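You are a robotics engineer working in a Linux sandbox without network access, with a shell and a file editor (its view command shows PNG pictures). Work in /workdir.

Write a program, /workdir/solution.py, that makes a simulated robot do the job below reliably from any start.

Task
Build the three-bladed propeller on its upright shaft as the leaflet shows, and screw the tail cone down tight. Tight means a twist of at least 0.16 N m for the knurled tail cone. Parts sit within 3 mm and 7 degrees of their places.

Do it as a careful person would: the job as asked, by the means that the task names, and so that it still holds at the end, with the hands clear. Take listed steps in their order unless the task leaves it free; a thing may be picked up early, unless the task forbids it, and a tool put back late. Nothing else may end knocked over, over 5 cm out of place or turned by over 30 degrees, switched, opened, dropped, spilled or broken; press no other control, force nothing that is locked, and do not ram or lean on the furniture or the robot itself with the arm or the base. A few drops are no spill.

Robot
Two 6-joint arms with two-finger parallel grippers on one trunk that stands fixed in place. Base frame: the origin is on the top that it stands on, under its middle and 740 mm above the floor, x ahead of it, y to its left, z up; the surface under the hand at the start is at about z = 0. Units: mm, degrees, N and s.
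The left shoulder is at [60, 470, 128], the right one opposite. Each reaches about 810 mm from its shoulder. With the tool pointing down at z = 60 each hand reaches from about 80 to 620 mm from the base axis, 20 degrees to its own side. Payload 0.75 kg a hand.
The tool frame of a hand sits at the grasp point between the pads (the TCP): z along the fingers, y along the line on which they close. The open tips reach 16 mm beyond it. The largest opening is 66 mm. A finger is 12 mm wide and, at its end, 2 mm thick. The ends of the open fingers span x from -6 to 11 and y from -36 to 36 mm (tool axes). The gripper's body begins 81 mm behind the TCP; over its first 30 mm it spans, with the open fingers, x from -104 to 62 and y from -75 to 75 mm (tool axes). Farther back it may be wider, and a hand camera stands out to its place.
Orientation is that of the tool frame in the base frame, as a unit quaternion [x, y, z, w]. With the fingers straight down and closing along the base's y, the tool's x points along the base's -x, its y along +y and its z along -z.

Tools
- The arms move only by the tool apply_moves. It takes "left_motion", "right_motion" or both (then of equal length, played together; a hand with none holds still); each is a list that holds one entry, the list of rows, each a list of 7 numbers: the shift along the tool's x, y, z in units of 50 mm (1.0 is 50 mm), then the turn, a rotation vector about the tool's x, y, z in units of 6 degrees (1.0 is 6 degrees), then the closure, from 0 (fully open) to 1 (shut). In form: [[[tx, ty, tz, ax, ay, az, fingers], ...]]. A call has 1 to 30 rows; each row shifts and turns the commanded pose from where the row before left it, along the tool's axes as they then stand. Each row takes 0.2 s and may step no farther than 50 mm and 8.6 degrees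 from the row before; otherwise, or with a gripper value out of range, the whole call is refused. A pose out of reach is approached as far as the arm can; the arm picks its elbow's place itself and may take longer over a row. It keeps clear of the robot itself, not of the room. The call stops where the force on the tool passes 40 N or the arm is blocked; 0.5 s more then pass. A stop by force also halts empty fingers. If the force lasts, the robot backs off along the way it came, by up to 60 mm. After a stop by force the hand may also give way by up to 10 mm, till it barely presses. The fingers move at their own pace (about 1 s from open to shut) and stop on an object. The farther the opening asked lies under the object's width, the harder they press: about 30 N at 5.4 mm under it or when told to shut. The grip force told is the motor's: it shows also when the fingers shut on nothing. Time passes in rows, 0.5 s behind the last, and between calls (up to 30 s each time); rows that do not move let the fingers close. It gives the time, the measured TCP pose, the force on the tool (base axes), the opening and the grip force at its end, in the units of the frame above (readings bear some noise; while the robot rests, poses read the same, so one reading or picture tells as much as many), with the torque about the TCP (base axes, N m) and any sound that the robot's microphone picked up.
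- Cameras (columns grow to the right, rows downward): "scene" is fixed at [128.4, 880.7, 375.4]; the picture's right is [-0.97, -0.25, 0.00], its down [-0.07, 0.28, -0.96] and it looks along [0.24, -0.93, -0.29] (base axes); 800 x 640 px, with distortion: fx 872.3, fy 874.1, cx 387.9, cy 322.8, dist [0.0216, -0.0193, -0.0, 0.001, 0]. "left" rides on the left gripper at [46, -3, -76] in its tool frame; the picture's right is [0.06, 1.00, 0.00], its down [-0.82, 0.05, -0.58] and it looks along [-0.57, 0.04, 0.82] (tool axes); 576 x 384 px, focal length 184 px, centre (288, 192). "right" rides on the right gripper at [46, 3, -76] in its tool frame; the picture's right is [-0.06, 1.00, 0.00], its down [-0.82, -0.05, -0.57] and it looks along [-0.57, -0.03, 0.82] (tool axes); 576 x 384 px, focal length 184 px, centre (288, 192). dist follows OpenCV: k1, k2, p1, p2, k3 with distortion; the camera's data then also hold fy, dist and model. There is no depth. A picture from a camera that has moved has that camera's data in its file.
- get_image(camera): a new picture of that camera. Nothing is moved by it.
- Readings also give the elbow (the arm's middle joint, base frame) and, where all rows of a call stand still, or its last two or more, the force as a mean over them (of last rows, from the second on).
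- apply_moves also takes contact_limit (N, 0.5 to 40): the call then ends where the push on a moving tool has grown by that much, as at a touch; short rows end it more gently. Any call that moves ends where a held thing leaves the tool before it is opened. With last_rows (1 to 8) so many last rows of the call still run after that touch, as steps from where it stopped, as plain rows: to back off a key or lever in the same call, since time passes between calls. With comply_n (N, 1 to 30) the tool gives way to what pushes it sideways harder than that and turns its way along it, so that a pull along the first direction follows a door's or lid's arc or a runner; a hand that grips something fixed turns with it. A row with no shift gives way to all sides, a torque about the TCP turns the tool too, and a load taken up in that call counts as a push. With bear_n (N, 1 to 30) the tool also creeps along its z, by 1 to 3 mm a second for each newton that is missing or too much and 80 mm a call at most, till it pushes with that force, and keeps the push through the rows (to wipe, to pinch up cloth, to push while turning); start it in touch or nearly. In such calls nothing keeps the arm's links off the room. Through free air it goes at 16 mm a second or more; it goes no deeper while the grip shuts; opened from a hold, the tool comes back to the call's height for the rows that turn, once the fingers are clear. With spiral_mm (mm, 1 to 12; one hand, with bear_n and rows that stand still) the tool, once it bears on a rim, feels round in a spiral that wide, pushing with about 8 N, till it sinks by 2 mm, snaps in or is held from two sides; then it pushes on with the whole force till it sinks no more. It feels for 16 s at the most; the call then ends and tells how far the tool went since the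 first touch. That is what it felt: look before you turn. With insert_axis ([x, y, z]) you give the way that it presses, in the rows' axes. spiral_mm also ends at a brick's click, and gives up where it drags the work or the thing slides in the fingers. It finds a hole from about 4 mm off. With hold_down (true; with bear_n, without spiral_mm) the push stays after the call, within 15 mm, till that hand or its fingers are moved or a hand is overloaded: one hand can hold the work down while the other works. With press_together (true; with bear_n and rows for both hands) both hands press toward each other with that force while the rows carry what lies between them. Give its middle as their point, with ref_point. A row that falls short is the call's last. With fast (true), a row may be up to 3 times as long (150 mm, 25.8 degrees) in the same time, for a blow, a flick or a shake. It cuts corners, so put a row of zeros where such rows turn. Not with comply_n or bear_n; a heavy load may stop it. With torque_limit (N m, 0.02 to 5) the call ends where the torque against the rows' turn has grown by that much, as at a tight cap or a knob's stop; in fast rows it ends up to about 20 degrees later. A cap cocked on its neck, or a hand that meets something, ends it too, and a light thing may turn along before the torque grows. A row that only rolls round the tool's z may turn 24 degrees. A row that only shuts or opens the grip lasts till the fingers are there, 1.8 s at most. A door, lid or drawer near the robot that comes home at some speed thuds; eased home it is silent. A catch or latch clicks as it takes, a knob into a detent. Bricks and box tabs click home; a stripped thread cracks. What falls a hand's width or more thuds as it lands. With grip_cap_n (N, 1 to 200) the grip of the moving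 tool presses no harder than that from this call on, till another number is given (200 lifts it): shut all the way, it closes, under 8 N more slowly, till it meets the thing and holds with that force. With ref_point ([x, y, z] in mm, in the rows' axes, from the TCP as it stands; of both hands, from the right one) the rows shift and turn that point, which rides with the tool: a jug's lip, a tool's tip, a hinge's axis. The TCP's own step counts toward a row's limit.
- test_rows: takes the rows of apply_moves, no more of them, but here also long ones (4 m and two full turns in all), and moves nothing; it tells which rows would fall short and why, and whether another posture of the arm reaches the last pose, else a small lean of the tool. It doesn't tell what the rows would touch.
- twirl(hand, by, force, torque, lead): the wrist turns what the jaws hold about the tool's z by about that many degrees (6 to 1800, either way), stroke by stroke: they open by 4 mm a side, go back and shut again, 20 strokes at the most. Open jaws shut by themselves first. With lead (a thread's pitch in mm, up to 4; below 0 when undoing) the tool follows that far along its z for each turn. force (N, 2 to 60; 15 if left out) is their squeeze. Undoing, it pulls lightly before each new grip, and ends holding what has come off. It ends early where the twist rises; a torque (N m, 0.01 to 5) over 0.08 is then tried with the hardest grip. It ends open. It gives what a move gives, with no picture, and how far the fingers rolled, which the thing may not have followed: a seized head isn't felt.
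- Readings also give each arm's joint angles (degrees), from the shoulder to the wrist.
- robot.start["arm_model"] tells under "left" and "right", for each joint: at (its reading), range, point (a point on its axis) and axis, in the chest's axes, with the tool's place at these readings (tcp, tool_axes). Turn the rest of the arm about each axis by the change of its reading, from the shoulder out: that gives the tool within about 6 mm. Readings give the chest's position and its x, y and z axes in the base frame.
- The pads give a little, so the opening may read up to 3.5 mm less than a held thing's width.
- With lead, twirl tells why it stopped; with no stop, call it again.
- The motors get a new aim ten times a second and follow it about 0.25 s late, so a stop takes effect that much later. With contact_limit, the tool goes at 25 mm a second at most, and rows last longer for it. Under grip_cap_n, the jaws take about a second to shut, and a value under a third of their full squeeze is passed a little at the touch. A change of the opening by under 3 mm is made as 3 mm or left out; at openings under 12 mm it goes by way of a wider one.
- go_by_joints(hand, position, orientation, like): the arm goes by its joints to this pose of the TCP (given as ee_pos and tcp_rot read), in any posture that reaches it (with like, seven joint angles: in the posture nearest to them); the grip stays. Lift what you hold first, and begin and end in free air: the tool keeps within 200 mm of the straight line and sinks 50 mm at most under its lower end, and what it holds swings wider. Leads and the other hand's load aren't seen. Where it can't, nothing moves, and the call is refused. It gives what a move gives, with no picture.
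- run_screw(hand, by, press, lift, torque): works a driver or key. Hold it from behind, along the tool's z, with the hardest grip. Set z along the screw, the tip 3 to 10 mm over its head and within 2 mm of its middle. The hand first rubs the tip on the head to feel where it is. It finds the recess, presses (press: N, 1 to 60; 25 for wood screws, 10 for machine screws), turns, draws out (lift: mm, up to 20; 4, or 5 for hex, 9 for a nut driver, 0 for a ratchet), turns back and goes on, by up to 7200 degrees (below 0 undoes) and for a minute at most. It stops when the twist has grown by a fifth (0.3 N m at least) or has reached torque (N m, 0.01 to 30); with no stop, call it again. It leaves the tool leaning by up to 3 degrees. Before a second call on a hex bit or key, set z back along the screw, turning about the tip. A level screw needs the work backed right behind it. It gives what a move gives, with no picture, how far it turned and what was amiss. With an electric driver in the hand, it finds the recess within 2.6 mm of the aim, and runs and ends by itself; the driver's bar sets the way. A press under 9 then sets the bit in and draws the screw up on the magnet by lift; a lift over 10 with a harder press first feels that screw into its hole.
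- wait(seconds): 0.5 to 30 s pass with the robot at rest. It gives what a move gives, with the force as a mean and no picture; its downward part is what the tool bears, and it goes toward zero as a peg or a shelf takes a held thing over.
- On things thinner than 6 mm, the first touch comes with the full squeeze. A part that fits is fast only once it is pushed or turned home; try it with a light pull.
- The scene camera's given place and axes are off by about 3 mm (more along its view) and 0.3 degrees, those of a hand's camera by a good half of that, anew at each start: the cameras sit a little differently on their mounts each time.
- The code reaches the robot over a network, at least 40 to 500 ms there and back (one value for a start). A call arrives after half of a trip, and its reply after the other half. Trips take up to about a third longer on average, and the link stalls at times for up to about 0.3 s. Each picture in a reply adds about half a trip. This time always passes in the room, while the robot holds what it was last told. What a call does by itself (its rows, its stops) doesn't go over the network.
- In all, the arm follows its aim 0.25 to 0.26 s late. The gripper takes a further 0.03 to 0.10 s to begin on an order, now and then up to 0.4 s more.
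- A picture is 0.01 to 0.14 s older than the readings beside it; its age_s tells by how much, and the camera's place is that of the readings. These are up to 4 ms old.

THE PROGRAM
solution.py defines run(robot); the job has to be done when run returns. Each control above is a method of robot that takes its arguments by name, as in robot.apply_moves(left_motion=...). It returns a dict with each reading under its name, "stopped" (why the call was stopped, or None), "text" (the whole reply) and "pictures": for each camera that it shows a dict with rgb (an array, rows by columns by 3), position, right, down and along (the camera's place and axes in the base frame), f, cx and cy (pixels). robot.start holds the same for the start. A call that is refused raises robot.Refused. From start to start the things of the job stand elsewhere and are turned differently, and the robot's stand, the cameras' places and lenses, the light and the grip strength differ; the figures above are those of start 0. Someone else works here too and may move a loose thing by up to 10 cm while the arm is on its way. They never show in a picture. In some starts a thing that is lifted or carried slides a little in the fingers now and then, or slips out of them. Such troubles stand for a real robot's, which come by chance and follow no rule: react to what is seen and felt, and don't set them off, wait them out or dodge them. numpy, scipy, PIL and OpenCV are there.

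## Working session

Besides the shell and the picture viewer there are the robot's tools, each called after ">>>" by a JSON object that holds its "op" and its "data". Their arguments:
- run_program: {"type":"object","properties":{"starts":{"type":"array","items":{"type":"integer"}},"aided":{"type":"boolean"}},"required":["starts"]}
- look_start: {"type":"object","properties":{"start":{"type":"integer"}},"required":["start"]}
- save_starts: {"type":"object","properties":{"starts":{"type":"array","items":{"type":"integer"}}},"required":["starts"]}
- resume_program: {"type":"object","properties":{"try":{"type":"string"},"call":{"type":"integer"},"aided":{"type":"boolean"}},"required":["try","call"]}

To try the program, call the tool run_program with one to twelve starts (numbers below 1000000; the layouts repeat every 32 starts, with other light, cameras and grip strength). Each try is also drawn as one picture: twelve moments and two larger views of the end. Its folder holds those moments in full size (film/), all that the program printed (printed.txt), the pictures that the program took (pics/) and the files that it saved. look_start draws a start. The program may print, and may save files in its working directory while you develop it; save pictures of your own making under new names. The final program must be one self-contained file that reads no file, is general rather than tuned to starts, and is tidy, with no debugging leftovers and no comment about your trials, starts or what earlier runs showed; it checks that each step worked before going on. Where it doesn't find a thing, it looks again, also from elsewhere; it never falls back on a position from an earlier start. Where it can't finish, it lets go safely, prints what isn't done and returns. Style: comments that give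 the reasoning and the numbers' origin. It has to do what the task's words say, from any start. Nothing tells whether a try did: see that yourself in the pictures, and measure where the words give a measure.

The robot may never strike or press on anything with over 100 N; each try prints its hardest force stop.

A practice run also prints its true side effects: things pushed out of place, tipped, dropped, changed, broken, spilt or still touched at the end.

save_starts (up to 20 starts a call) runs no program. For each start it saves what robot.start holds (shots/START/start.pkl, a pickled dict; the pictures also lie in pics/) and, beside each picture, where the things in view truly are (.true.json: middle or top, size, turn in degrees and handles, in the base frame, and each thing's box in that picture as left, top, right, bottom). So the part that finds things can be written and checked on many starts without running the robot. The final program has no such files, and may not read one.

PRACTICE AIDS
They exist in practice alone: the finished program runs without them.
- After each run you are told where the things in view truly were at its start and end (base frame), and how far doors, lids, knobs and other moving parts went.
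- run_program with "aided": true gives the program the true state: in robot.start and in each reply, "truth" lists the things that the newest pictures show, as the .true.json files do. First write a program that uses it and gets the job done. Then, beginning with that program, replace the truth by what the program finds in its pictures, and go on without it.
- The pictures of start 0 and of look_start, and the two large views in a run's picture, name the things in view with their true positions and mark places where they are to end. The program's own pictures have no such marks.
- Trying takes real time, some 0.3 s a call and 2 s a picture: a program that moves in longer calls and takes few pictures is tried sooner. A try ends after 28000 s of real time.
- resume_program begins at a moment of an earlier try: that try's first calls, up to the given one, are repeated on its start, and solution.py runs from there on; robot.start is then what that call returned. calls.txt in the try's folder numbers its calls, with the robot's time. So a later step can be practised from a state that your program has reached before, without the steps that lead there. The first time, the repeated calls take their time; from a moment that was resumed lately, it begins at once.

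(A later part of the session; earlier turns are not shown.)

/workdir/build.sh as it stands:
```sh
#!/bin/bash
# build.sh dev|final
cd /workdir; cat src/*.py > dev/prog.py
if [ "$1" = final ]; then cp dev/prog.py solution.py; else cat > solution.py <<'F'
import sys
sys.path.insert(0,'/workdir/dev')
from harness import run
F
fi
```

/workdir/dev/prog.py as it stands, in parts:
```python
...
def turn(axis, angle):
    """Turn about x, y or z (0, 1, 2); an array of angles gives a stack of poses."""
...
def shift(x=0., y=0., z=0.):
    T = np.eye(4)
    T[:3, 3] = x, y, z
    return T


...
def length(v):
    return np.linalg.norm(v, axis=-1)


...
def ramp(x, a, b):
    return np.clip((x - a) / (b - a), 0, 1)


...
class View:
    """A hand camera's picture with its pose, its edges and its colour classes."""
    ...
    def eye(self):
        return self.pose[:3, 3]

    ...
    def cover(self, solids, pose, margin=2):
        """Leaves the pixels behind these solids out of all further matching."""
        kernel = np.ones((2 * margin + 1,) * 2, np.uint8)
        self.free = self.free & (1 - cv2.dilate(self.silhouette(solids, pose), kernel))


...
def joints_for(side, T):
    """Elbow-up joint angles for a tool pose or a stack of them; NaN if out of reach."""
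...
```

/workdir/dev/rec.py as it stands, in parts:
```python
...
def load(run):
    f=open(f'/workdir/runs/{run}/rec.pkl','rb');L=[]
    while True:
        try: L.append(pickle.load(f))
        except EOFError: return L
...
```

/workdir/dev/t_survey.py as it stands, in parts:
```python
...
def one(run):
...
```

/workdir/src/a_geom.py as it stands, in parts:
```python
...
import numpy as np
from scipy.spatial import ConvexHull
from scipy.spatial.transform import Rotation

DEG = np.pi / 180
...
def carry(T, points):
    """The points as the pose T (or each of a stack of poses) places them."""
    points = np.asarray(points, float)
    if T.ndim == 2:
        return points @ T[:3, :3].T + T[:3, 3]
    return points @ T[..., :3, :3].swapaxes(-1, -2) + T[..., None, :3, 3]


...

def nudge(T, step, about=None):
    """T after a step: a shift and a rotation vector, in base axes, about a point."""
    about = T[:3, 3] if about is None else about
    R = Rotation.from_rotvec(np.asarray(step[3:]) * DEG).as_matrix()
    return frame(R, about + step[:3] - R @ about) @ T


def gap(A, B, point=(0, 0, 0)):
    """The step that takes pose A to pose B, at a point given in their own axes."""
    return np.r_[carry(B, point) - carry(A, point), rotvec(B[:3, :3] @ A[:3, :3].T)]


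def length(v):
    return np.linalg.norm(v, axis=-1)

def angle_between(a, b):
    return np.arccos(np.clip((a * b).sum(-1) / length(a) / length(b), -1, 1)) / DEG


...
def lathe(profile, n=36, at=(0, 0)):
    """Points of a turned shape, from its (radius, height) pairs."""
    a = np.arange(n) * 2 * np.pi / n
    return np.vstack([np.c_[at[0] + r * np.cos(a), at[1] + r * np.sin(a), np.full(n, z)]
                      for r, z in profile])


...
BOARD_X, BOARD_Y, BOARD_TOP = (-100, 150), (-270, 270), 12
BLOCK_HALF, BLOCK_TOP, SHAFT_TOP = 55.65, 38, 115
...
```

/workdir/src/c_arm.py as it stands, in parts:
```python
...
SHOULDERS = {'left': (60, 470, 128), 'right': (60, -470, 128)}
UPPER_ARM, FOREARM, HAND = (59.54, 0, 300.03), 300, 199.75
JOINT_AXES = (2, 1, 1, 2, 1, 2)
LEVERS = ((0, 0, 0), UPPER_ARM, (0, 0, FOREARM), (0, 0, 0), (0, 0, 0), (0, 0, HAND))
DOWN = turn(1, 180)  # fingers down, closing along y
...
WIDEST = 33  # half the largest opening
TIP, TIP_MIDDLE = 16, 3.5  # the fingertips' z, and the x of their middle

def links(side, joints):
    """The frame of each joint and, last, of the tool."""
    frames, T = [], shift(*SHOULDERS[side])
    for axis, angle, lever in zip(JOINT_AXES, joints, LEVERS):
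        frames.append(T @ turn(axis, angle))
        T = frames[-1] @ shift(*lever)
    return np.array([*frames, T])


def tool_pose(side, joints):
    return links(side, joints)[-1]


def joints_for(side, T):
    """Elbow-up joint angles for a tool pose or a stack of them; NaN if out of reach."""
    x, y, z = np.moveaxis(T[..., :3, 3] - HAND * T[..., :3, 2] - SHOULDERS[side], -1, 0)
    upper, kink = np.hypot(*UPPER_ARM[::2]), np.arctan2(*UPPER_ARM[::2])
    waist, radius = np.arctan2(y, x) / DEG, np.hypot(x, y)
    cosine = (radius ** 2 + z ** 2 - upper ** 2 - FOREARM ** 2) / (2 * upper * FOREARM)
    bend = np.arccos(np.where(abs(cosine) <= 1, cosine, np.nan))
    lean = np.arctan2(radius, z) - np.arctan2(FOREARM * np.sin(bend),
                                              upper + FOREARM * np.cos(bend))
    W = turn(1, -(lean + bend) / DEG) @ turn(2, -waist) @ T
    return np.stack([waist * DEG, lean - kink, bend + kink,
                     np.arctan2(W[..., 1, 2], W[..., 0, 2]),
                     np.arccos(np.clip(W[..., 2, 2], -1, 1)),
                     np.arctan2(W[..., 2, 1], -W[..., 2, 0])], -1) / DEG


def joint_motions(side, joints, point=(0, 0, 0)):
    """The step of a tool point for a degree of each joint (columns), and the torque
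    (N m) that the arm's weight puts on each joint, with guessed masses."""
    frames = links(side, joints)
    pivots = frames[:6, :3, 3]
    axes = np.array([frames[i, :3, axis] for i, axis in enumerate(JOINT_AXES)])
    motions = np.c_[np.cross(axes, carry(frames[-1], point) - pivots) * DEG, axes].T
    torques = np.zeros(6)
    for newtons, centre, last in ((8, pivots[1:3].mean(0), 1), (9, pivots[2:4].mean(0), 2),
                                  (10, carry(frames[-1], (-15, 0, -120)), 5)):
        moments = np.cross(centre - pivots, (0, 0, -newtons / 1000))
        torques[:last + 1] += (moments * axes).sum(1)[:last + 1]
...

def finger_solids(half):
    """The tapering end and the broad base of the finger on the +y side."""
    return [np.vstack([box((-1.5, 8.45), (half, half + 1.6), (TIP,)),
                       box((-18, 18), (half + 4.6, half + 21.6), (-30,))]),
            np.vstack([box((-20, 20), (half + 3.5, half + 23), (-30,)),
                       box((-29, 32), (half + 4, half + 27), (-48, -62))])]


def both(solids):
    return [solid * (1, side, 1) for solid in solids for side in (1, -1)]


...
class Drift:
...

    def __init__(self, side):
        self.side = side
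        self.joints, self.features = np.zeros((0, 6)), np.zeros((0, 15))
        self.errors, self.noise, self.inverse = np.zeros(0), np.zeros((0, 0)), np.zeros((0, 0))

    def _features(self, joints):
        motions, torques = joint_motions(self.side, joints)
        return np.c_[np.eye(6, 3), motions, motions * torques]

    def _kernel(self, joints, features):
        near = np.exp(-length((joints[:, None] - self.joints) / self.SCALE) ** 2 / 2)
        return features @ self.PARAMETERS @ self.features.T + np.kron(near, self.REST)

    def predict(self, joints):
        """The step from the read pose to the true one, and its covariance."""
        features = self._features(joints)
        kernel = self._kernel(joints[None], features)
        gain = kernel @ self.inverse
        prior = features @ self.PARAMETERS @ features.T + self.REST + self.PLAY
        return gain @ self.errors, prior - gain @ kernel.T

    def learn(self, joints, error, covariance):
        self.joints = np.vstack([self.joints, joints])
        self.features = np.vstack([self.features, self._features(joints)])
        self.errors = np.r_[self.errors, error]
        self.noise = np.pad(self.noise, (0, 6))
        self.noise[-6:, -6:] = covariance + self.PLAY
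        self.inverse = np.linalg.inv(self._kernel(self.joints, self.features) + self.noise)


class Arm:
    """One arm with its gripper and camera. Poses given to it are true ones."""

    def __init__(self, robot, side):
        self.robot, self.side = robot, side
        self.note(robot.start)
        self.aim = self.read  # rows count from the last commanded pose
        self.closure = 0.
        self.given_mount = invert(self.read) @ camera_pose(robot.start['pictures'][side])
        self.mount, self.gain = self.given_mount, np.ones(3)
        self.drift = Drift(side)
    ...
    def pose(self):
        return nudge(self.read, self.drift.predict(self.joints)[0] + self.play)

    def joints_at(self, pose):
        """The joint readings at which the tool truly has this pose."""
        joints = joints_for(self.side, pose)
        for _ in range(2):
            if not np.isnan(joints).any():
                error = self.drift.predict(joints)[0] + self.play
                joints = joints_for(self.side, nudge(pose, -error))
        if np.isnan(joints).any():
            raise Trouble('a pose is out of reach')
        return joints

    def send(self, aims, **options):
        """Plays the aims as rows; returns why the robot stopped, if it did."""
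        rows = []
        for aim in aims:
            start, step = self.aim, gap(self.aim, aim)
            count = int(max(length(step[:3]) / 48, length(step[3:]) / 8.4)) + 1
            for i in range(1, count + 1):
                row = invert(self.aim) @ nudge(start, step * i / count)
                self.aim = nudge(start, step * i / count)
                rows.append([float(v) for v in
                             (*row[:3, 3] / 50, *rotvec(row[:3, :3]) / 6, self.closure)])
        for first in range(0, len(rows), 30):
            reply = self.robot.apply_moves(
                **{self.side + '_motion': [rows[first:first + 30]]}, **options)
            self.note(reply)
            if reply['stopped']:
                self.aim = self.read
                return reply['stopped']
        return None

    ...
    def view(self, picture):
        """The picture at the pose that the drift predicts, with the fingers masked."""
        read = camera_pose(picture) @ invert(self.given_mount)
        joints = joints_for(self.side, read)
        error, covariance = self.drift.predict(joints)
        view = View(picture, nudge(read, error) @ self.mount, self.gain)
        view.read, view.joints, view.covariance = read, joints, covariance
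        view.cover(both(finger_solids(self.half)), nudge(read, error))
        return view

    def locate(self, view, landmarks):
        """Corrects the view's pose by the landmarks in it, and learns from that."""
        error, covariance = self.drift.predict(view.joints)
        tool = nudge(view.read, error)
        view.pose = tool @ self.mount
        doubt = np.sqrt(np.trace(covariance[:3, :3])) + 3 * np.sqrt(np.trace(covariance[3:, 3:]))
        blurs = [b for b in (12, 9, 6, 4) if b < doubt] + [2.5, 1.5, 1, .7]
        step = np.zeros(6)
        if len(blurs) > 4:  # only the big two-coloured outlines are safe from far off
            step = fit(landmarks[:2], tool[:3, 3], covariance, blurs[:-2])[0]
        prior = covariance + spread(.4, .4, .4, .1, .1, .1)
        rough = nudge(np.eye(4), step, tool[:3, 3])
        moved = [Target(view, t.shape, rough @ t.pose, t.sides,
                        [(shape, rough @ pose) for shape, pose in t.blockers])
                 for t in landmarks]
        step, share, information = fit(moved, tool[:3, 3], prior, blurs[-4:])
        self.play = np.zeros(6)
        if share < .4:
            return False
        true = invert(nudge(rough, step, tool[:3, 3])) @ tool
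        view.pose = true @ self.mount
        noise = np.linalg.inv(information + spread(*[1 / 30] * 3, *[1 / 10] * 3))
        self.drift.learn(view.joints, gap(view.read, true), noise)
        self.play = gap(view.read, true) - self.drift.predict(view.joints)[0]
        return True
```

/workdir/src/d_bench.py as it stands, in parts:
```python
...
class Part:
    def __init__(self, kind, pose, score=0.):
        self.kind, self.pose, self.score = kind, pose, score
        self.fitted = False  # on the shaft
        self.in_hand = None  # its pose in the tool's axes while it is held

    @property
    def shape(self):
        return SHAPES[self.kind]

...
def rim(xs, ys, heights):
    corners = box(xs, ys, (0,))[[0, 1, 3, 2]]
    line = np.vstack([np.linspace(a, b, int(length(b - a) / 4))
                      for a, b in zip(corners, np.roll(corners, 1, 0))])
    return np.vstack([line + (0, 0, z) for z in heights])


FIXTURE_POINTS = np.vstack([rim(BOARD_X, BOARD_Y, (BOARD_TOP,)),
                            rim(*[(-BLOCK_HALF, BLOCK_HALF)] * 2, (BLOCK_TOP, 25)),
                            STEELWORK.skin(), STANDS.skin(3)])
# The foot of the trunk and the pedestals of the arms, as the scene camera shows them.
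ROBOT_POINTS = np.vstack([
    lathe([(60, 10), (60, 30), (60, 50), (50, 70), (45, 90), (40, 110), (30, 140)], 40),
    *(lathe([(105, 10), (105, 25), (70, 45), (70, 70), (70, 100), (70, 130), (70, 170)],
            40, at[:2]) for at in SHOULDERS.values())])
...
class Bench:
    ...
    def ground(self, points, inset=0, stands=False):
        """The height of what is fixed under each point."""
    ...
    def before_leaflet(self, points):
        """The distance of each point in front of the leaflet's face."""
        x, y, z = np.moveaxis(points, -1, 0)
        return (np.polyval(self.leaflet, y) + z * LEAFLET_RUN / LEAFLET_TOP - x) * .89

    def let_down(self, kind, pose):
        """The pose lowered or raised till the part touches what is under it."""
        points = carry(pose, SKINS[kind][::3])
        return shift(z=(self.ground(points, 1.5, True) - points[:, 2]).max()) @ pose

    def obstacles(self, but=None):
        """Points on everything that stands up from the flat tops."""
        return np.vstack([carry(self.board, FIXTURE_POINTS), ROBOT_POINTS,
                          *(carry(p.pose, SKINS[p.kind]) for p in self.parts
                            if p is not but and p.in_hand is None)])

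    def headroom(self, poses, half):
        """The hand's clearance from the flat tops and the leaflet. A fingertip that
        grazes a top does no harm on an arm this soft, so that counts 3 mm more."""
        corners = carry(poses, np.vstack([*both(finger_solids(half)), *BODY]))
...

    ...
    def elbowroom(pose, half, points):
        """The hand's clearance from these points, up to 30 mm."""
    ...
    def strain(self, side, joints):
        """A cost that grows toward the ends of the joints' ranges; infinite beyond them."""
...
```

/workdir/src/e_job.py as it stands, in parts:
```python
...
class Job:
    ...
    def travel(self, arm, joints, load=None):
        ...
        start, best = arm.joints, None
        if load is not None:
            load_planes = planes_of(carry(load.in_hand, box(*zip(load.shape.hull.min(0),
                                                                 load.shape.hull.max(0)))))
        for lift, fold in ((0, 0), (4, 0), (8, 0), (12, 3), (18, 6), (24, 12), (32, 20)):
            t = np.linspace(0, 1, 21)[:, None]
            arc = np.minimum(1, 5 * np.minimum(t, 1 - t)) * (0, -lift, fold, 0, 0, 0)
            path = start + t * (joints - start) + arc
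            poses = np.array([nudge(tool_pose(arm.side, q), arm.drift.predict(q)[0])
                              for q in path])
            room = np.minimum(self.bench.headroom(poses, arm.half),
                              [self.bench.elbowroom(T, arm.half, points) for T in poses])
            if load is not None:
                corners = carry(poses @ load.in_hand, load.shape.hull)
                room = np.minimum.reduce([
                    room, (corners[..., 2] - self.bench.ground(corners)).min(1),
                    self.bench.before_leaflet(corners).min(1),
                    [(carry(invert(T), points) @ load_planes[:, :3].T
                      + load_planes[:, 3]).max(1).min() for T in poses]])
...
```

View /workdir/pics/sv1.png

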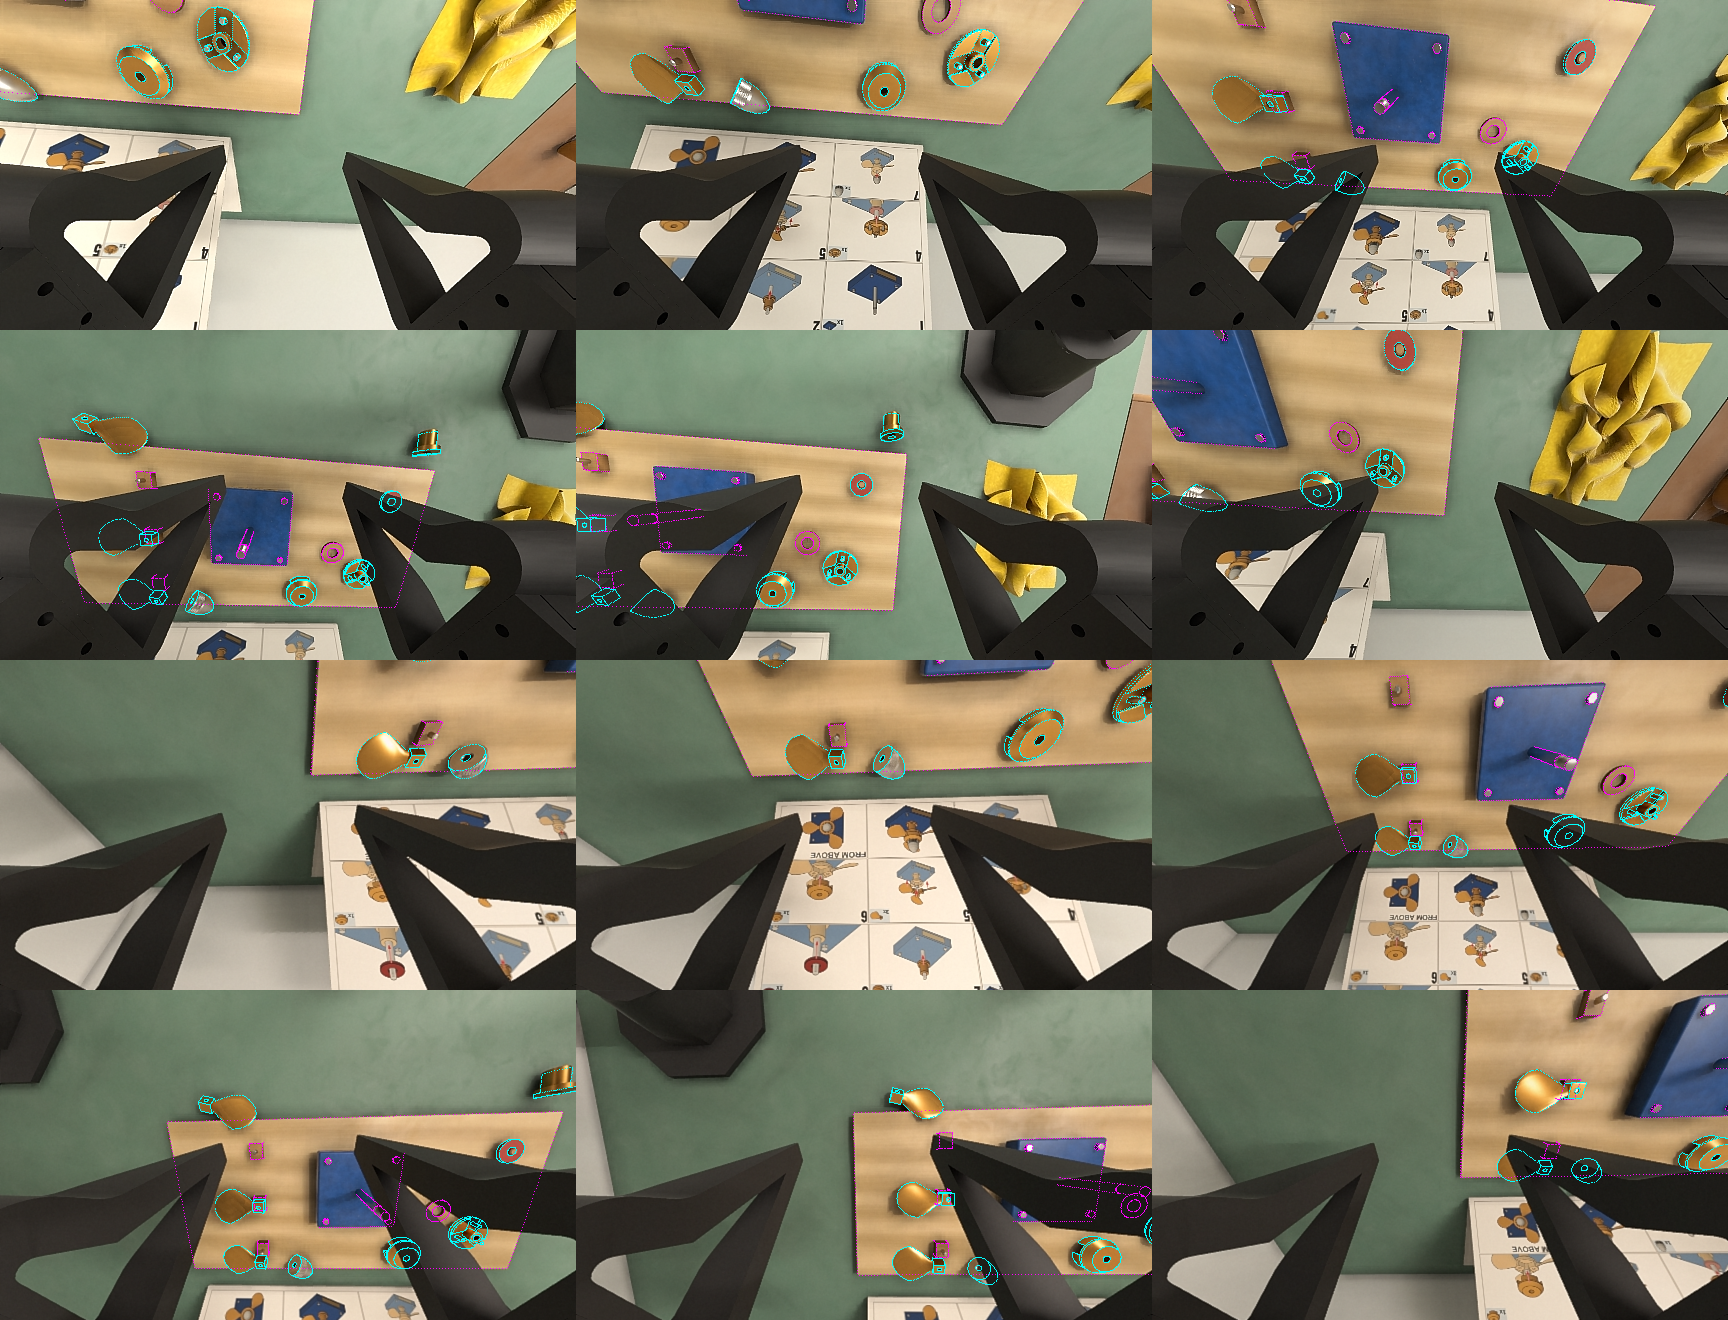

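```bash
cd /workdir
git init -q 2>/dev/null; cat > src/d_plan.py <<'E'
# ---------------------------------------------------------------------------- planning

class Grips:
    """The ways to hold one kind of part: tool poses in its axes, each with a cost.

    The fingertips reach depth beyond the point at height z on the part's axis. tilt
    leans the hand about the closing line, slant across it; the latter needs the pads
    to hold the part askew, so it costs more. half is half the width held.
    """

    def __init__(self, half, z, depth, spins, tilts, symmetries, slants=(0,), x=TIP_MIDDLE):
        ways = [(spin, tilt, slant) for spin in spins for tilt in tilts for slant in slants]
        self.half, self.symmetries = half, np.array(symmetries)
        self.poses = np.array([shift(z=z) @ turn(2, spin) @ turn(1, tilt) @ turn(0, slant)
                               @ DOWN @ shift(-x, 0, depth - TIP) for spin, tilt, slant in ways])
        self.costs = np.array([(tilt / 25) ** 2 + (slant / 9) ** 2 for _, tilt, slant in ways])
        self.upright = np.array([tilt == slant == 0 for _, tilt, slant in ways])


ROUND, THIRDS = turn(2, np.arange(0, 360, 10)), turn(2, (0, 120, 240))
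GRIPS = {
    'bearing': Grips(10.9, 18, 7, (0,), range(-70, 71, 10), ROUND),
    'washer': Grips(16, 2, 5, (0,), range(-40, 41, 10), ROUND),
    'dowelled half': Grips(26, 7, 4.5, range(0, 120, 10), range(-30, 31, 10), THIRDS),
    # Deeper fingers would land on the hub beside the root.
    'vane': Grips(8, 3, 4.5, (0, 180), range(-30, 31, 10), turn(0, (0, 180)), (-14, 0, 14)),
    # The fingers have to come down between the blades.
    'toothed half': Grips(26, 10, 6, (30, 90), range(-30, 31, 10), THIRDS),
    # The cone is turned about the tool's z, so its axis has to lie there.
    'cone': Grips(16, 7, 5, (0,), range(-70, 71, 10), ROUND, x=1),
}
SPARE = 6.5  # the gap between an open finger and the part
BACK_OFF = 45  # the hand pauses this far before a part, which its camera then sees well


class Planner:
    """Chooses the arm and the grip for a part, and a place to set it down where one
    grip can't do it all: too far across the table, or lying on its side."""

    def __init__(self, bench, arms):
        self.bench, self.arms = bench, arms

    def rate(self, arm, part, places, grips=None, rise=0, spare=SPARE):
        """For each grip, the least cost of holding the part at one of the places, and
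        the index of that place. rise is how far the part has to come down to it."""
        ways = GRIPS[part.kind]
        grips = ways.poses if grips is None else grips
        poses = np.array(places)[None] @ grips[:, None]
        half = min(ways.half + spare, WIDEST)
        away = shift(z=rise) @ poses if rise else poses @ shift(z=-BACK_OFF)
        error = arm.drift.predict_near(places[0][:3, 3])
        joints, far = (joints_for(arm.side, error @ T) for T in (poses, away))
        costs = np.maximum(self.bench.strain(arm.side, joints), self.bench.strain(arm.side, far))
        costs[abs(joints - far).max(-1) > 40] = np.inf
        costs += tightness(self.bench.headroom(poses, half))
        points = self.bench.obstacles(but=part)
        points = points[length(points - places[0][:3, 3]) < 260]
        best, chosen = np.full(len(grips), np.inf), np.zeros(len(grips), int)
        for i, row in enumerate(costs):
            for j in np.argsort(row):
                if row[j] >= best[i]:
                    break
                cost = row[j] + tightness(self.bench.elbowroom(poses[i, j], half, points))
                if cost < best[i]:
                    best[i], chosen[i] = cost, j
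        return best, chosen


def tightness(room):
    """The cost of having only this much room (mm) around the hand."""
    return np.where(room > 1, 6 * ramp(room, 8, 1) ** 2, np.inf)
E
cat start0/pics/000_left.json | head -30; tail -5 runs/009_start0/calls.txt
```

```text
{"position": [245.5, 298.2, 421.8], "right": [-0.0606, 0.9982, 0.0062], "down": [0.8205, 0.0462, 0.5699], "along": [0.5686, 0.0396, -0.8217], "f": 183.8, "cx": 288.0, "cy": 192.0, "age_s": 0.024}26 37.2 s apply_moves
27 37.2 s get_image
28 39.3 s apply_moves
29 39.4 s get_image
30 41.8 s apply_moves
```

```bash
cd /workdir && python3 - <<'E'
s=open('src/a_geom.py').read()
old=s[s.index("def nudge("):s.index("def gap(")]
new='''def nudge(T, step, about=None):
    """T after a step: a shift and a rotation vector, in base axes, about a point (its own
    origin if none is given). A stack of poses takes a stack of steps."""
    about = T[..., :3, 3] if about is None else about
    R = Rotation.from_rotvec(step[..., 3:].reshape(-1, 3) * DEG).as_matrix()
    R = R.reshape(step.shape[:-1] + (3, 3))
    moved = T.copy()
    moved[..., :3, 3] -= about
    moved[..., :3, :] = R @ moved[..., :3, :]
    moved[..., :3, 3] += about + step[..., :3]
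    return moved


'''
s=s.replace(old,new);open('src/a_geom.py','w').write(s)
s=open('src/c_arm.py').read()
old=s[s.index("def links("):s.index("def finger_solids")]
new='''def links(side, joints):
    """The frame of each joint and, last, of the tool."""
    frames, T = [], shift(*SHOULDERS[side])
    for axis, angle, lever in zip(JOINT_AXES, np.moveaxis(joints, -1, 0), LEVERS):
        frames.append(T @ turn(axis, angle))
        T = frames[-1] @ shift(*lever)
    return np.array([*frames, T])


def tool_pose(side, joints):
    return links(side, joints)[-1]


def joints_for(side, T):
    """Elbow-up joint angles for a tool pose; the elbow is straight if it is out of reach."""
    x, y, z = np.moveaxis(T[..., :3, 3] - HAND * T[..., :3, 2] - SHOULDERS[side], -1, 0)
    upper, kink = np.hypot(*UPPER_ARM[::2]), np.arctan2(*UPPER_ARM[::2])
    waist, radius = np.arctan2(y, x) / DEG, np.hypot(x, y)
    cosine = (radius ** 2 + z ** 2 - upper ** 2 - FOREARM ** 2) / (2 * upper * FOREARM)
    bend = np.arccos(np.clip(cosine, -1, 1))
    lean = np.arctan2(radius, z) - np.arctan2(FOREARM * np.sin(bend),
                                              upper + FOREARM * np.cos(bend))
    W = turn(1, -(lean + bend) / DEG) @ turn(2, -waist) @ T
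    return np.stack([waist * DEG, lean - kink, bend + kink,
                     np.arctan2(W[..., 1, 2], W[..., 0, 2]),
                     np.arccos(np.clip(W[..., 2, 2], -1, 1)),
                     np.arctan2(W[..., 2, 1], -W[..., 2, 0])], -1) / DEG


def joint_motions(side, joints, point=(0, 0, 0)):
    """The step of a tool point for a degree of each joint (columns), and the torque
    (N m) that the arm's weight puts on each joint, with guessed masses."""
    frames = links(side, joints)
    pivots = frames[:6, ..., :3, 3]
    axes = np.array([frames[i, ..., :3, axis] for i, axis in enumerate(JOINT_AXES)])
    levers = (frames[-1] @ (*point, 1))[..., :3] - pivots
    motions = np.concatenate([np.cross(axes, levers) * DEG, axes], -1)
    torques = np.zeros(pivots.shape[:-1])
    for newtons, centre, last in ((8, pivots[1:3].mean(0), 1), (9, pivots[2:4].mean(0), 2),
                                  (10, (frames[-1] @ (-15, 0, -120, 1))[..., :3], 5)):
        moments = np.cross(centre - pivots, (0, 0, -newtons / 1000))
        torques[:last + 1] += (moments * axes).sum(-1)[:last + 1]
    return np.moveaxis(motions, 0, -1), np.moveaxis(torques, 0, -1)


'''
s=s.replace(old,new)
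old=s[s.index("    def __init__(self, side):\n        self.side = side\n        self.joints, self.features"):s.index("class Arm:")]
new='''    def __init__(self, side):
        self.side = side
        self.joints, self.features = np.zeros((0, 6)), np.zeros((0, 15))
        self.errors, self.noise, self.inverse = np.zeros(0), np.zeros((0, 0)), np.zeros((0, 0))

    def _features(self, joints):
        motions, torques = joint_motions(self.side, joints)
        base = np.broadcast_to(np.eye(6, 3), motions.shape[:-1] + (3,))
        return np.concatenate([base, motions, motions * torques[..., None, :]], -1)

    def _near(self, joints):
        return np.exp(-length((joints[..., None, :] - self.joints) / self.SCALE) ** 2 / 2)

    def _kernel(self, joints, features):
        return (features @ self.PARAMETERS @ self.features.T
                + np.kron(self._near(joints), self.REST))

    def error(self, joints):
        """The step from the read pose to the true one."""
        weights = self.inverse @ self.errors
        return (self._features(joints) @ (self.PARAMETERS @ self.features.T @ weights)
                + self._near(joints) @ weights.reshape(-1, 6) @ self.REST)

    def doubt(self, joints):
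        """The covariance of that step."""
        features = self._features(joints)
        kernel = self._kernel(joints[None], features)
        return (features @ self.PARAMETERS @ features.T + self.REST + self.PLAY
                - kernel @ self.inverse @ kernel.T)

    def learn(self, joints, error, covariance):
        self.joints = np.vstack([self.joints, joints])
        self.features = np.vstack([self.features, self._features(joints)])
        self.errors = np.r_[self.errors, error]
        self.noise = np.pad(self.noise, (0, 6))
        self.noise[-6:, -6:] = covariance + self.PLAY
        self.inverse = np.linalg.inv(self._kernel(self.joints, self.features) + self.noise)


'''
s=s.replace(old,new)
s=s.replace("nudge(self.read, self.drift.predict(self.joints)[0] + self.play)","nudge(self.read, self.drift.error(self.joints) + self.play)")
old=s[s.index("        joints = joints_for(self.side, pose)\n        for _ in range(2):"):s.index("    def send(")]
new='''        joints = joints_for(self.side, pose)
        for _ in range(2):
            joints = joints_for(self.side, nudge(pose, -self.drift.error(joints) - self.play))
        return joints

'''
s=s.replace(old,new)
s=s.replace("""        error, covariance = self.drift.predict(joints)
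        view = View(picture, nudge(read, error) @ self.mount, self.gain)
        view.read, view.joints, view.covariance = read, joints, covariance
        view.cover(both(finger_solids(self.half)), nudge(read, error))
""","""        tool = nudge(read, self.drift.error(joints))
        view = View(picture, tool @ self.mount, self.gain)
        view.read, view.joints = read, joints
        view.cover(both(finger_solids(self.half)), tool)
""")
s=s.replace("""        error, covariance = self.drift.predict(view.joints)
        tool = nudge(view.read, error)
""","""        covariance = self.drift.doubt(view.joints)
        tool = nudge(view.read, self.drift.error(view.joints))
""")
s=s.replace("self.drift.predict(view.joints)[0]","self.drift.error(view.joints)")
open('src/c_arm.py','w').write(s)
s=open('src/e_job.py').read()
s=s.replace("""            poses = np.array([nudge(tool_pose(arm.side, q), arm.drift.predict(q)[0])
                              for q in path])
""","""            poses = nudge(tool_pose(arm.side, path), arm.drift.error(path))
""")
open('src/e_job.py','w').write(s)
E
cat > src/d_plan.py <<'E'
# ---------------------------------------------------------------------------- planning

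class Grips:
    """The ways to hold one kind of part: tool poses in its axes, each with a cost.

    The fingertips reach depth beyond the point at height z on the part's axis. tilt
    leans the hand about the closing line, slant across it; the latter needs the pads
    to hold the part askew, so it costs more. half is half the width held.
    """

    def __init__(self, half, z, depth, spins, tilts, symmetries, slants=(0,), x=TIP_MIDDLE):
        ways = [(spin, tilt, slant) for spin in spins for tilt in tilts for slant in slants]
        self.half, self.symmetries = half, np.array(symmetries)
        self.poses = np.array([shift(z=z) @ turn(2, spin) @ turn(1, tilt) @ turn(0, slant)
                               @ DOWN @ shift(-x, 0, depth - TIP) for spin, tilt, slant in ways])
        self.costs = np.array([(tilt / 25) ** 2 + (slant / 9) ** 2 for _, tilt, slant in ways])
        self.upright = np.array([tilt == slant == 0 for _, tilt, slant in ways])


ROUND, THIRDS = turn(2, np.arange(0, 360, 10)), turn(2, (0, 120, 240))
GRIPS = {
    'bearing': Grips(10.9, 18, 7, (0,), range(-70, 71, 10), ROUND),
    'washer': Grips(16, 2, 5, (0,), range(-40, 41, 10), ROUND),
    'dowelled half': Grips(26, 7, 4.5, range(0, 120, 10), range(-30, 31, 10), THIRDS),
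    # Deeper fingers would land on the hub beside the root.
    'vane': Grips(8, 3, 4.5, (0, 180), range(-30, 31, 10), turn(0, (0, 180)), (-14, 0, 14)),
    # The fingers have to come down between the blades.
    'toothed half': Grips(26, 10, 6, (30, 90), range(-30, 31, 10), THIRDS),
    # The cone is turned about the tool's z, so its axis has to lie there.
    'cone': Grips(16, 7, 5, (0,), range(-70, 71, 10), ROUND, x=1),
}
SPARE = 6.5  # the gap between an open finger and the part
BACK_OFF = 45  # the hand pauses this far before a part, which its camera then sees well


def tightness(room):
    """The cost of having only this much room (mm) around the hand."""
    return np.where(room > 1, 6 * ramp(room, 8, 1) ** 2, np.inf)


def rate(bench, arm, part, places, grips=None, rise=0, spare=SPARE):
    """For each grip, the least cost of holding the part at one of the places, and that
    place. rise is how far the part has to come down to it; without, it is picked there."""
    ways = GRIPS[part.kind]
    grips = ways.poses if grips is None else grips
    poses = places[None] @ grips[:, None]
    half = min(ways.half + spare, WIDEST)
    joints = arm.joints_at(poses)
    away = arm.joints_at(shift(z=rise) @ poses if rise else poses @ shift(z=-BACK_OFF))
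    costs = np.maximum(bench.strain(arm.side, joints), bench.strain(arm.side, away))
    costs[abs(joints - away).max(-1) > 40] = np.inf
    costs += tightness(bench.headroom(poses, half))
    points = bench.obstacles(but=part)
    points = points[length(points - places[0, :3, 3]) < 260]
    best, chosen = np.full(len(grips), np.inf), np.zeros(len(grips), int)
    for i, row in enumerate(costs):
        for j in np.argsort(row):
            if row[j] >= best[i]:
                break
            cost = row[j] + tightness(bench.elbowroom(poses[i, j], half, points))
            if cost < best[i]:
                best[i], chosen[i] = cost, j
    return best, places[chosen]


E
./build.sh dev; cd dev;  export OMP_NUM_THREADS=1 OPENBLAS_NUM_THREADS=1 && python3 t_survey.py 009_start0 009_start1; python3 - <<'E'
from dbg import *
import pickle,time
b,arms,v=pickle.load(open('/tmp/sv0.pkl','rb'))
print(len(b.obstacles()))
for a in arms:
    print(a.side,[a.drift.error(q) for q in a.drift.joints][:2], gap(a.given_mount,a.mount))
for p in b.parts:
    for a in arms:
        t=time.time();c,pl=rate(b,a,p,p.pose@GRIPS[p.kind].symmetries);c=c+GRIPS[p.kind].costs
        print(p.kind,a.side,f'{time.time()-t:.2f}s',np.sort(c)[:3],np.isfinite(c).sum())
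E
```

```text
009_start0 t=1/16 board [318.  76.] true [320.0, 75.0] leaf [  0.04 518.17] n=[6, 6]
   ok  toothed half   [360.0, 290.0, 22.0] tilt 0 [-0.1  0.1  0.3] toot:1.21 dowe:1.10 vane:0.68 bear:0.33
   min score 0.73 fakes bear:0.39 cone:0.38 cone:0.23
009_start1 t=1/14 board [318.  26.] true [320.0, 25.0] leaf [  0.01 515.51] n=[6, 6]
   BAD bearing        [183.0, 269.0, 14.0] tilt 103 [ 2.8 -0.8  1.4] bear:0.78 dowe:0.18 toot:0.16
   min score 0.78 fakes cone:0.23 vane:0.10 cone:0.07
10367
left [array([-1.15, -0.06,  0.41,  0.59, -1.18,  2.06]), array([-0.68,  0.35, -0.41,  0.88, -1.28,  2.  ])] [ 1.65  0.24  0.88 -0.08 -0.07 -0.  ]
right [array([-0.12, -2.17, -1.5 , -1.52,  0.49,  0.63]), array([-0.62, -1.76, -1.63, -1.51,  0.63,  0.45])] [-0.04 -1.88  1.58  0.05 -0.1   0.05]
toothed half left 0.01s [0.1  0.1  0.49] 14
toothed half right 0.00s [inf inf inf] 0
vane left 0.00s [inf inf inf] 0
vane right 0.01s [0.29 0.9  1.42] 19
washer left 0.01s [0.   0.24 0.24] 9
washer right 0.01s [inf inf inf] 0
vane left 0.01s [0.29 0.34 0.34] 31
vane right 0.01s [0.32 0.33 0.52] 33
bearing left 0.01s [0.   0.16 0.16] 12
bearing right 0.01s [1.44 1.5  2.72] 7
vane left 0.00s [inf inf inf] 0
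vane right 0.01s [0.5  0.59 0.6 ] 32
dowelled half left 0.03s [1.44 1.54 1.64] 70
dowelled half right 0.01s [inf inf inf] 0
cone left 0.01s [14.02   inf   inf] 1
cone right 0.01s [inf inf inf] 0
```

```bash
cd /workdir && cat > src/d_plan.py <<'E'
# ---------------------------------------------------------------------------- planning

class Grips:
    """The ways to hold one kind of part, as tool poses in its axes.

    The fingertips reach depth beyond the point at height z on the part's axis. tilt
    leans the hand about the closing line, slant across it; then the pads hold the part
    askew, which costs extra. half is half the width held.
    """

    def __init__(self, half, z, depth, spins, tilts, symmetries, slants=(0,), axis=TIP_MIDDLE):
        ways = [(spin, tilt, slant) for spin in spins for tilt in tilts for slant in slants]
        self.half, self.symmetries = half, symmetries
        self.poses = np.array([shift(z=z) @ turn(2, spin) @ turn(1, tilt) @ turn(0, slant) @ DOWN
                               @ shift(-TIP_MIDDLE if tilt else -axis, 0, depth - TIP)
                               for spin, tilt, slant in ways])
        self.costs = np.array([(slant / 9) ** 2 for _, _, slant in ways])


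ROUND, THIRDS = turn(2, np.arange(0, 360, 10)), turn(2, (0, 120, 240))
GRIPS = {
    'bearing': Grips(10.9, 18, 7, (0,), range(-110, 111, 10), ROUND),
    'washer': Grips(16, 2, 5, (0,), range(-40, 41, 10), ROUND),
    'dowelled half': Grips(26, 7, 4.5, range(0, 120, 10), range(-30, 31, 10), THIRDS),
    # Deeper fingers would land on the hub beside the root.
    'vane': Grips(8, 3, 4.5, (0, 180), range(-30, 31, 10), turn(0, (0, 180)), (-14, 0, 14)),
    # The fingers have to come down between the blades.
    'toothed half': Grips(26, 10, 6, (30, 90), range(-30, 31, 10), THIRDS),
    # The cone is screwed on about the tool's z, so its axis has to lie there.
    'cone': Grips(16, 8.5, 6, (0,), range(-110, 111, 10), ROUND, axis=.5),
}
# How parts rest on a flat top when they don't stand.
LYING = {'vane': turn(1, 9) @ turn(0, -16), 'bearing': turn(1, 103), 'cone': turn(1, 106)}
SPARE = 6.5  # the gap between an open finger and the part
BACK_OFF = 45  # the hand pauses this far before a part, which its camera then sees well
DETOUR = 5  # the cost of setting a part down and taking it anew
UP = np.array([0, 0, 1.])


def tightness(room):
    """The cost of having only this much room (mm) around the hand."""
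    return np.where(room > 1, 6 * ramp(room, 8, 1) ** 2, np.inf)


def rate(bench, arm, part, places, grips=None, rise=0, extras=0):
    """For each grip, the least cost of holding the part at one of the places, and that
    place. rise is how far the part has to come down to it; without, it is picked there."""
    ways = GRIPS[part.kind]
    grips = ways.poses if grips is None else grips
    poses = places[None] @ grips[:, None]
    half = min(ways.half + SPARE, WIDEST)
    lean = angle_between(poses[..., :3, 2], -UP)
    costs = np.where(lean < 62, (lean / 33) ** 2 + extras, np.inf)
    some = poses[np.isfinite(costs)]
    joints = arm.joints_at(some)
    away = arm.joints_at(shift(z=rise) @ some if rise else some @ shift(z=-BACK_OFF))
    strain = np.maximum(bench.strain(arm.side, joints), bench.strain(arm.side, away))
    strain[abs(joints - away).max(-1) > 40] = np.inf  # the wrist would flip on the way
    costs[np.isfinite(costs)] += strain + tightness(bench.headroom(some, half))
    points = bench.obstacles(but=part)
    points = points[length(points - places[0, :3, 3]) < 260]
    best, chosen = np.full(len(grips), np.inf), np.zeros(len(grips), int)
    for i, row in enumerate(costs):
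        for j in np.argsort(row):
            if row[j] >= best[i]:
                break
            cost = row[j] + tightness(bench.elbowroom(poses[i, j], half, points))
            if cost < best[i]:
                best[i], chosen[i] = cost, j
    return best, places[chosen]


def rate_seats(bench, arm, part, seats, grips=None):
    ways = GRIPS[part.kind]
    places = np.concatenate([seat @ ways.symmetries for seat in seats])
    rise = SHAFT_TOP + 12 - seats[0][2, 3]
    costs, places = rate(bench, arm, part, places, grips, rise)
    if part.kind == 'cone':
        grips = ways.poses if grips is None else grips
        costs[angle_between(grips[:, :3, 2], -UP) > 9] = np.inf
    return costs, places


def rate_rest(bench, arm, part, rest, grips=None):
    """Rates setting the part down at a resting pose. Let go within 25 degrees of
    upright, the cone and the bearing right themselves: they topple only beyond 48."""
    symmetries = GRIPS[part.kind].symmetries
    leans = (0,)
    if part.kind in ('cone', 'bearing') and rest[2, 2] > .99:
        leans = (0, -8, 8, -16, 16, -24, 24)
    places = np.concatenate([shift(z=16 * abs(np.sin(lean * DEG))) @ rest @ symmetries
                             @ turn(1, lean) for lean in leans])
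    extras = np.repeat((np.array(leans) / 14) ** 2, len(symmetries))
    return rate(bench, arm, part, places, grips, 40, extras)


def resting_places(bench, part):
    """Poses in which the part can be left, at a few free spots that both arms reach."""
    grid = np.stack(np.mgrid[110:480:10, -160:161:10, 0:1], -1).reshape(-1, 3).astype(float)
    radius = 50 if part.kind == 'vane' else 32
    under = bench.ground(grid[:, None] + lathe([(radius, 0)], 12))
    room = np.minimum(KDTree(bench.obstacles(but=part, rims=False)[:, :2]).query(grid[:, :2])[0],
                      bench.before_leaflet(grid) - 40) - radius
    reach = np.max([length((grid - at)[:, :2]) for at in SHOULDERS.values()], 0)
    merit = np.minimum(room, 35) - np.maximum(reach - 530, 0) / 3
    merit[(np.ptp(under, axis=1) > 0) | (under[:, 0] > BOARD_TOP) | (room < 4)] = -np.inf
    attitudes = [np.eye(4)] * (part.kind != 'vane')
    if 'half' in part.kind:
        attitudes = turn(2, (0, 30, 60, 90))
    elif part.kind in LYING:
        attitudes += [turn(2, heading) @ LYING[part.kind] for heading in range(0, 360, 30)]
    poses = []
    for _ in range(3):
        if np.isfinite(merit.max()):
            spot = grid[merit.argmax()]
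            merit[length(grid - spot) < 70] = -np.inf
            poses += [bench.let_down(part.kind, shift(*spot - carry(A, part.shape.middle)) @ A)
                      for A in attitudes]
    return poses


class Plan:
    """An arm takes a part, lying at pose, with a grip, to its seat or else to rest."""

    def __init__(self, cost, arm, part, pose, grip, rest=None):
        self.cost, self.arm, self.part = cost, arm, part
        self.pose, self.grip, self.rest = pose, grip, rest


def make_plan(bench, arms, part, seats, detours=True):
    """The cheapest first move of the part toward a seat. Where no one grip does it all,
    it is handed to the other arm, turned or stood up by way of one or two rests."""
    ways = GRIPS[part.kind]

    def picking(pose):
        rated = [rate(bench, arm, part, pose @ ways.symmetries) for arm in arms]
        return np.array([r[0] for r in rated]) + ways.costs, [r[1] for r in rated]

    first, poses = picking(part.pose)
    first += [part.shunned.get(arm.side, 0) + np.zeros(len(ways.poses)) for arm in arms]
    seating = np.array([rate_seats(bench, arm, part, seats)[0] for arm in arms])
    totals, rests = (first + seating)[None], [None]
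    if detours and totals.min() > DETOUR + 2 and np.isfinite(first.min()):
        rests += resting_places(bench, part)
        picks = np.array([picking(rest)[0] for rest in rests[1:]])
        puts = DETOUR + np.array([[rate_rest(bench, arm, part, rest)[0] for arm in arms]
                                  for rest in rests[1:]])
        if len(rests) > 1:
            onward = (picks + seating).min((1, 2))
            by_another = (picks[:, None] + puts + onward[:, None, None]).min((1, 2, 3))
            totals = np.concatenate(
                [totals, first + puts + np.minimum(onward, by_another)[:, None, None]])
    way, which, grip = np.unravel_index(totals.argmin(), totals.shape)
    return Plan(totals.min(), arms[which], part, poses[which][grip], ways.poses[grip], rests[way])


E
python3 - <<'E'
s=open('src/a_geom.py').read()
s=s.replace("from scipy.spatial import ConvexHull\n","from scipy.spatial import ConvexHull, KDTree\n")
open('src/a_geom.py','w').write(s)
s=open('src/d_bench.py').read()
s=s.replace("""FIXTURE_POINTS = np.vstack([rim(BOARD_X, BOARD_Y, (BOARD_TOP,)),
                            rim(*[(-BLOCK_HALF, BLOCK_HALF)] * 2, (BLOCK_TOP, 25)),
""","""BOARD_EDGE = rim(BOARD_X, BOARD_Y, (BOARD_TOP,))
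FIXTURE_POINTS = np.vstack([rim(*[(-BLOCK_HALF, BLOCK_HALF)] * 2, (BLOCK_TOP, 25)),
""")
s=s.replace("""    def obstacles(self, but=None):
        \"\"\"Points on everything that stands up from the flat tops.\"\"\"
        return np.vstack([carry(self.board, FIXTURE_POINTS), ROBOT_POINTS,
""","""    def obstacles(self, but=None, rims=True):
        \"\"\"Points on everything that stands up from the flat tops.\"\"\"
        return np.vstack([carry(self.board, FIXTURE_POINTS), ROBOT_POINTS,
                          *[carry(self.board, BOARD_EDGE)] * rims,
""")
s=s.replace("""        self.in_hand = None  # its pose in the tool's axes while it is held
""","""        self.in_hand = None  # its pose in the tool's axes while it is held
        self.shunned = {}  # per arm, the extra cost of the grips that have failed
""")
open('src/d_bench.py','w').write(s)
E
./build.sh dev; cd dev; cat > t_plan.py <<'E'
from dbg import *
import pickle,time,sys
Z={'bearing':38,'washer':66,'dowelled half':70,'toothed half':82,'cone':102}
for st in sys.argv[1:]:
    b,arms,v=pickle.load(open(f'/tmp/sv{st}.pkl','rb'));out=f'{st}: '
    for p in b.parts:p.shunned={}
    hub=b.board@shift(z=70)@turn(2,-90);free=[hub@turn(2,s)@shift(17,0,14.8) for s in (0,120,240)];t=time.time()
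    for kind in ('bearing','washer','dowelled half','vane','vane','vane','toothed half','cone'):
        seats=free if kind=='vane' else [hub@shift(z=Z[kind]-70)]
        out+=f' | {kind[:4]}'
        for it in range(4):
            pl=min((make_plan(b,arms,p,seats) for p in b.parts if p.kind==kind and not p.fitted),key=lambda p:p.cost)
            T=pl.pose@pl.grip;out+=f" {pl.arm.side[0]}{pl.cost:.1f}/{angle_between(T[:3,2],-UP):.0f}"
            if not np.isfinite(pl.cost): pl.part.fitted=True;break
            if pl.rest is None:
                c,places=rate_seats(b,pl.arm,pl.part,seats,pl.grip[None]);pl.part.pose=places[0];pl.part.fitted=True
                free=[s for s in free if length(s[:3,3]-places[0][:3,3])>5 or kind!='vane'];break
            pl.part.pose=pl.rest;out+='>'
    print(out,f'{time.time()-t:.0f}s')
E
export OMP_NUM_THREADS=1 OPENBLAS_NUM_THREADS=1; python3 t_survey.py 009_start{2,3,4,5,6,7,8,9,10,11} >/dev/null; python3 t_plan.py 0 1 2 3 4 5 6 7 8 9 10 11
```

```text
0:  | bear l0.0/1 | wash l0.0/1 | dowe l1.4/2 | vane l4.6/18 | vane r9.8/12> l4.3/18 | vane r10.1/17> l4.3/18 | toot linf/30 | cone l17.2/7> r12.0/46> l0.8/0 8s
1:  | bear l4.9/54 | wash l0.0/1 | dowe l0.6/1 | vane r5.9/4 | vane r16.9/36> l4.3/18 | vane linf/37 | toot l0.5/1 | cone l17.3/48> l3.5/0 4s
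2:  | bear l0.4/5 | wash l0.3/6 | dowe l1.9/10 | vane r4.5/19 | vane r5.2/27 | vane r17.3/35> r4.4/18 | toot linf/30 | cone r16.9/31> r0.8/0 5s
3:  | bear r0.2/10 | wash l0.0/2 | dowe l0.0/1 | vane r4.3/16 | vane l6.8/22 | vane r10.1/18> l4.3/18 | toot linf/31 | cone l17.2/9> r12.0/46> l0.8/0 6s
4:  | bear l0.5/12 | wash l0.5/5 | dowe linf/157 | vane r0.5/16 | vane r0.6/21 | vane r0.7/4 | toot linf/30 | cone r13.6/29> r0.8/0 2s
5:  | bear l0.2/9 | wash l0.2/8 | dowe l0.2/8 | vane r4.2/13 | vane r4.5/18 | vane r8.6/26 | toot linf/30 | cone linf/15 3s
6:  | bear l0.0/2 | wash l0.0/1 | dowe l1.2/3 | vane r7.3/22 | vane r9.9/15> l4.3/18 | vane l15.1/30> l4.3/18 | toot linf/16 | cone l16.5/6> r11.4/56> l0.8/0 8s
7:  | bear l0.0/0 | wash l0.0/1 | dowe l0.7/2 | vane l6.9/25 | vane r7.8/17 | vane r9.6/11> l4.3/18 | toot linf/19 | cone l10.2/45> l0.8/0 5s
8:  | bear l6.8/54 | wash l0.3/8 | dowe l0.2/9 | vane r5.1/6 | vane l6.3/24 | vane r16.7/35> r4.3/18 | toot linf/30 | cone l25.1/38> r0.8/0 4s
9:  | bear l0.0/0 | wash l0.0/0 | dowe l1.0/2 | vane l4.5/18 | vane l7.7/8 | vane l11.7/2> l4.3/18 | toot linf/29 | cone l22.1/24> l12.1/46> l0.8/0 8s
10:  | bear l0.0/1 | wash l0.0/0 | dowe linf/133 | vane l0.6/15 | vane r0.9/10 | vane l3.8/21 | toot linf/30 | cone l13.1/42> l0.8/0 2s
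11:  | bear r0.0/0 | wash l0.5/7 | dowe r0.5/11 | vane r5.7/18 | vane r8.1/14 | vane l10.0/17> r4.3/18 | toot linf/30 | cone l14.0/36> r0.8/0 9s
```

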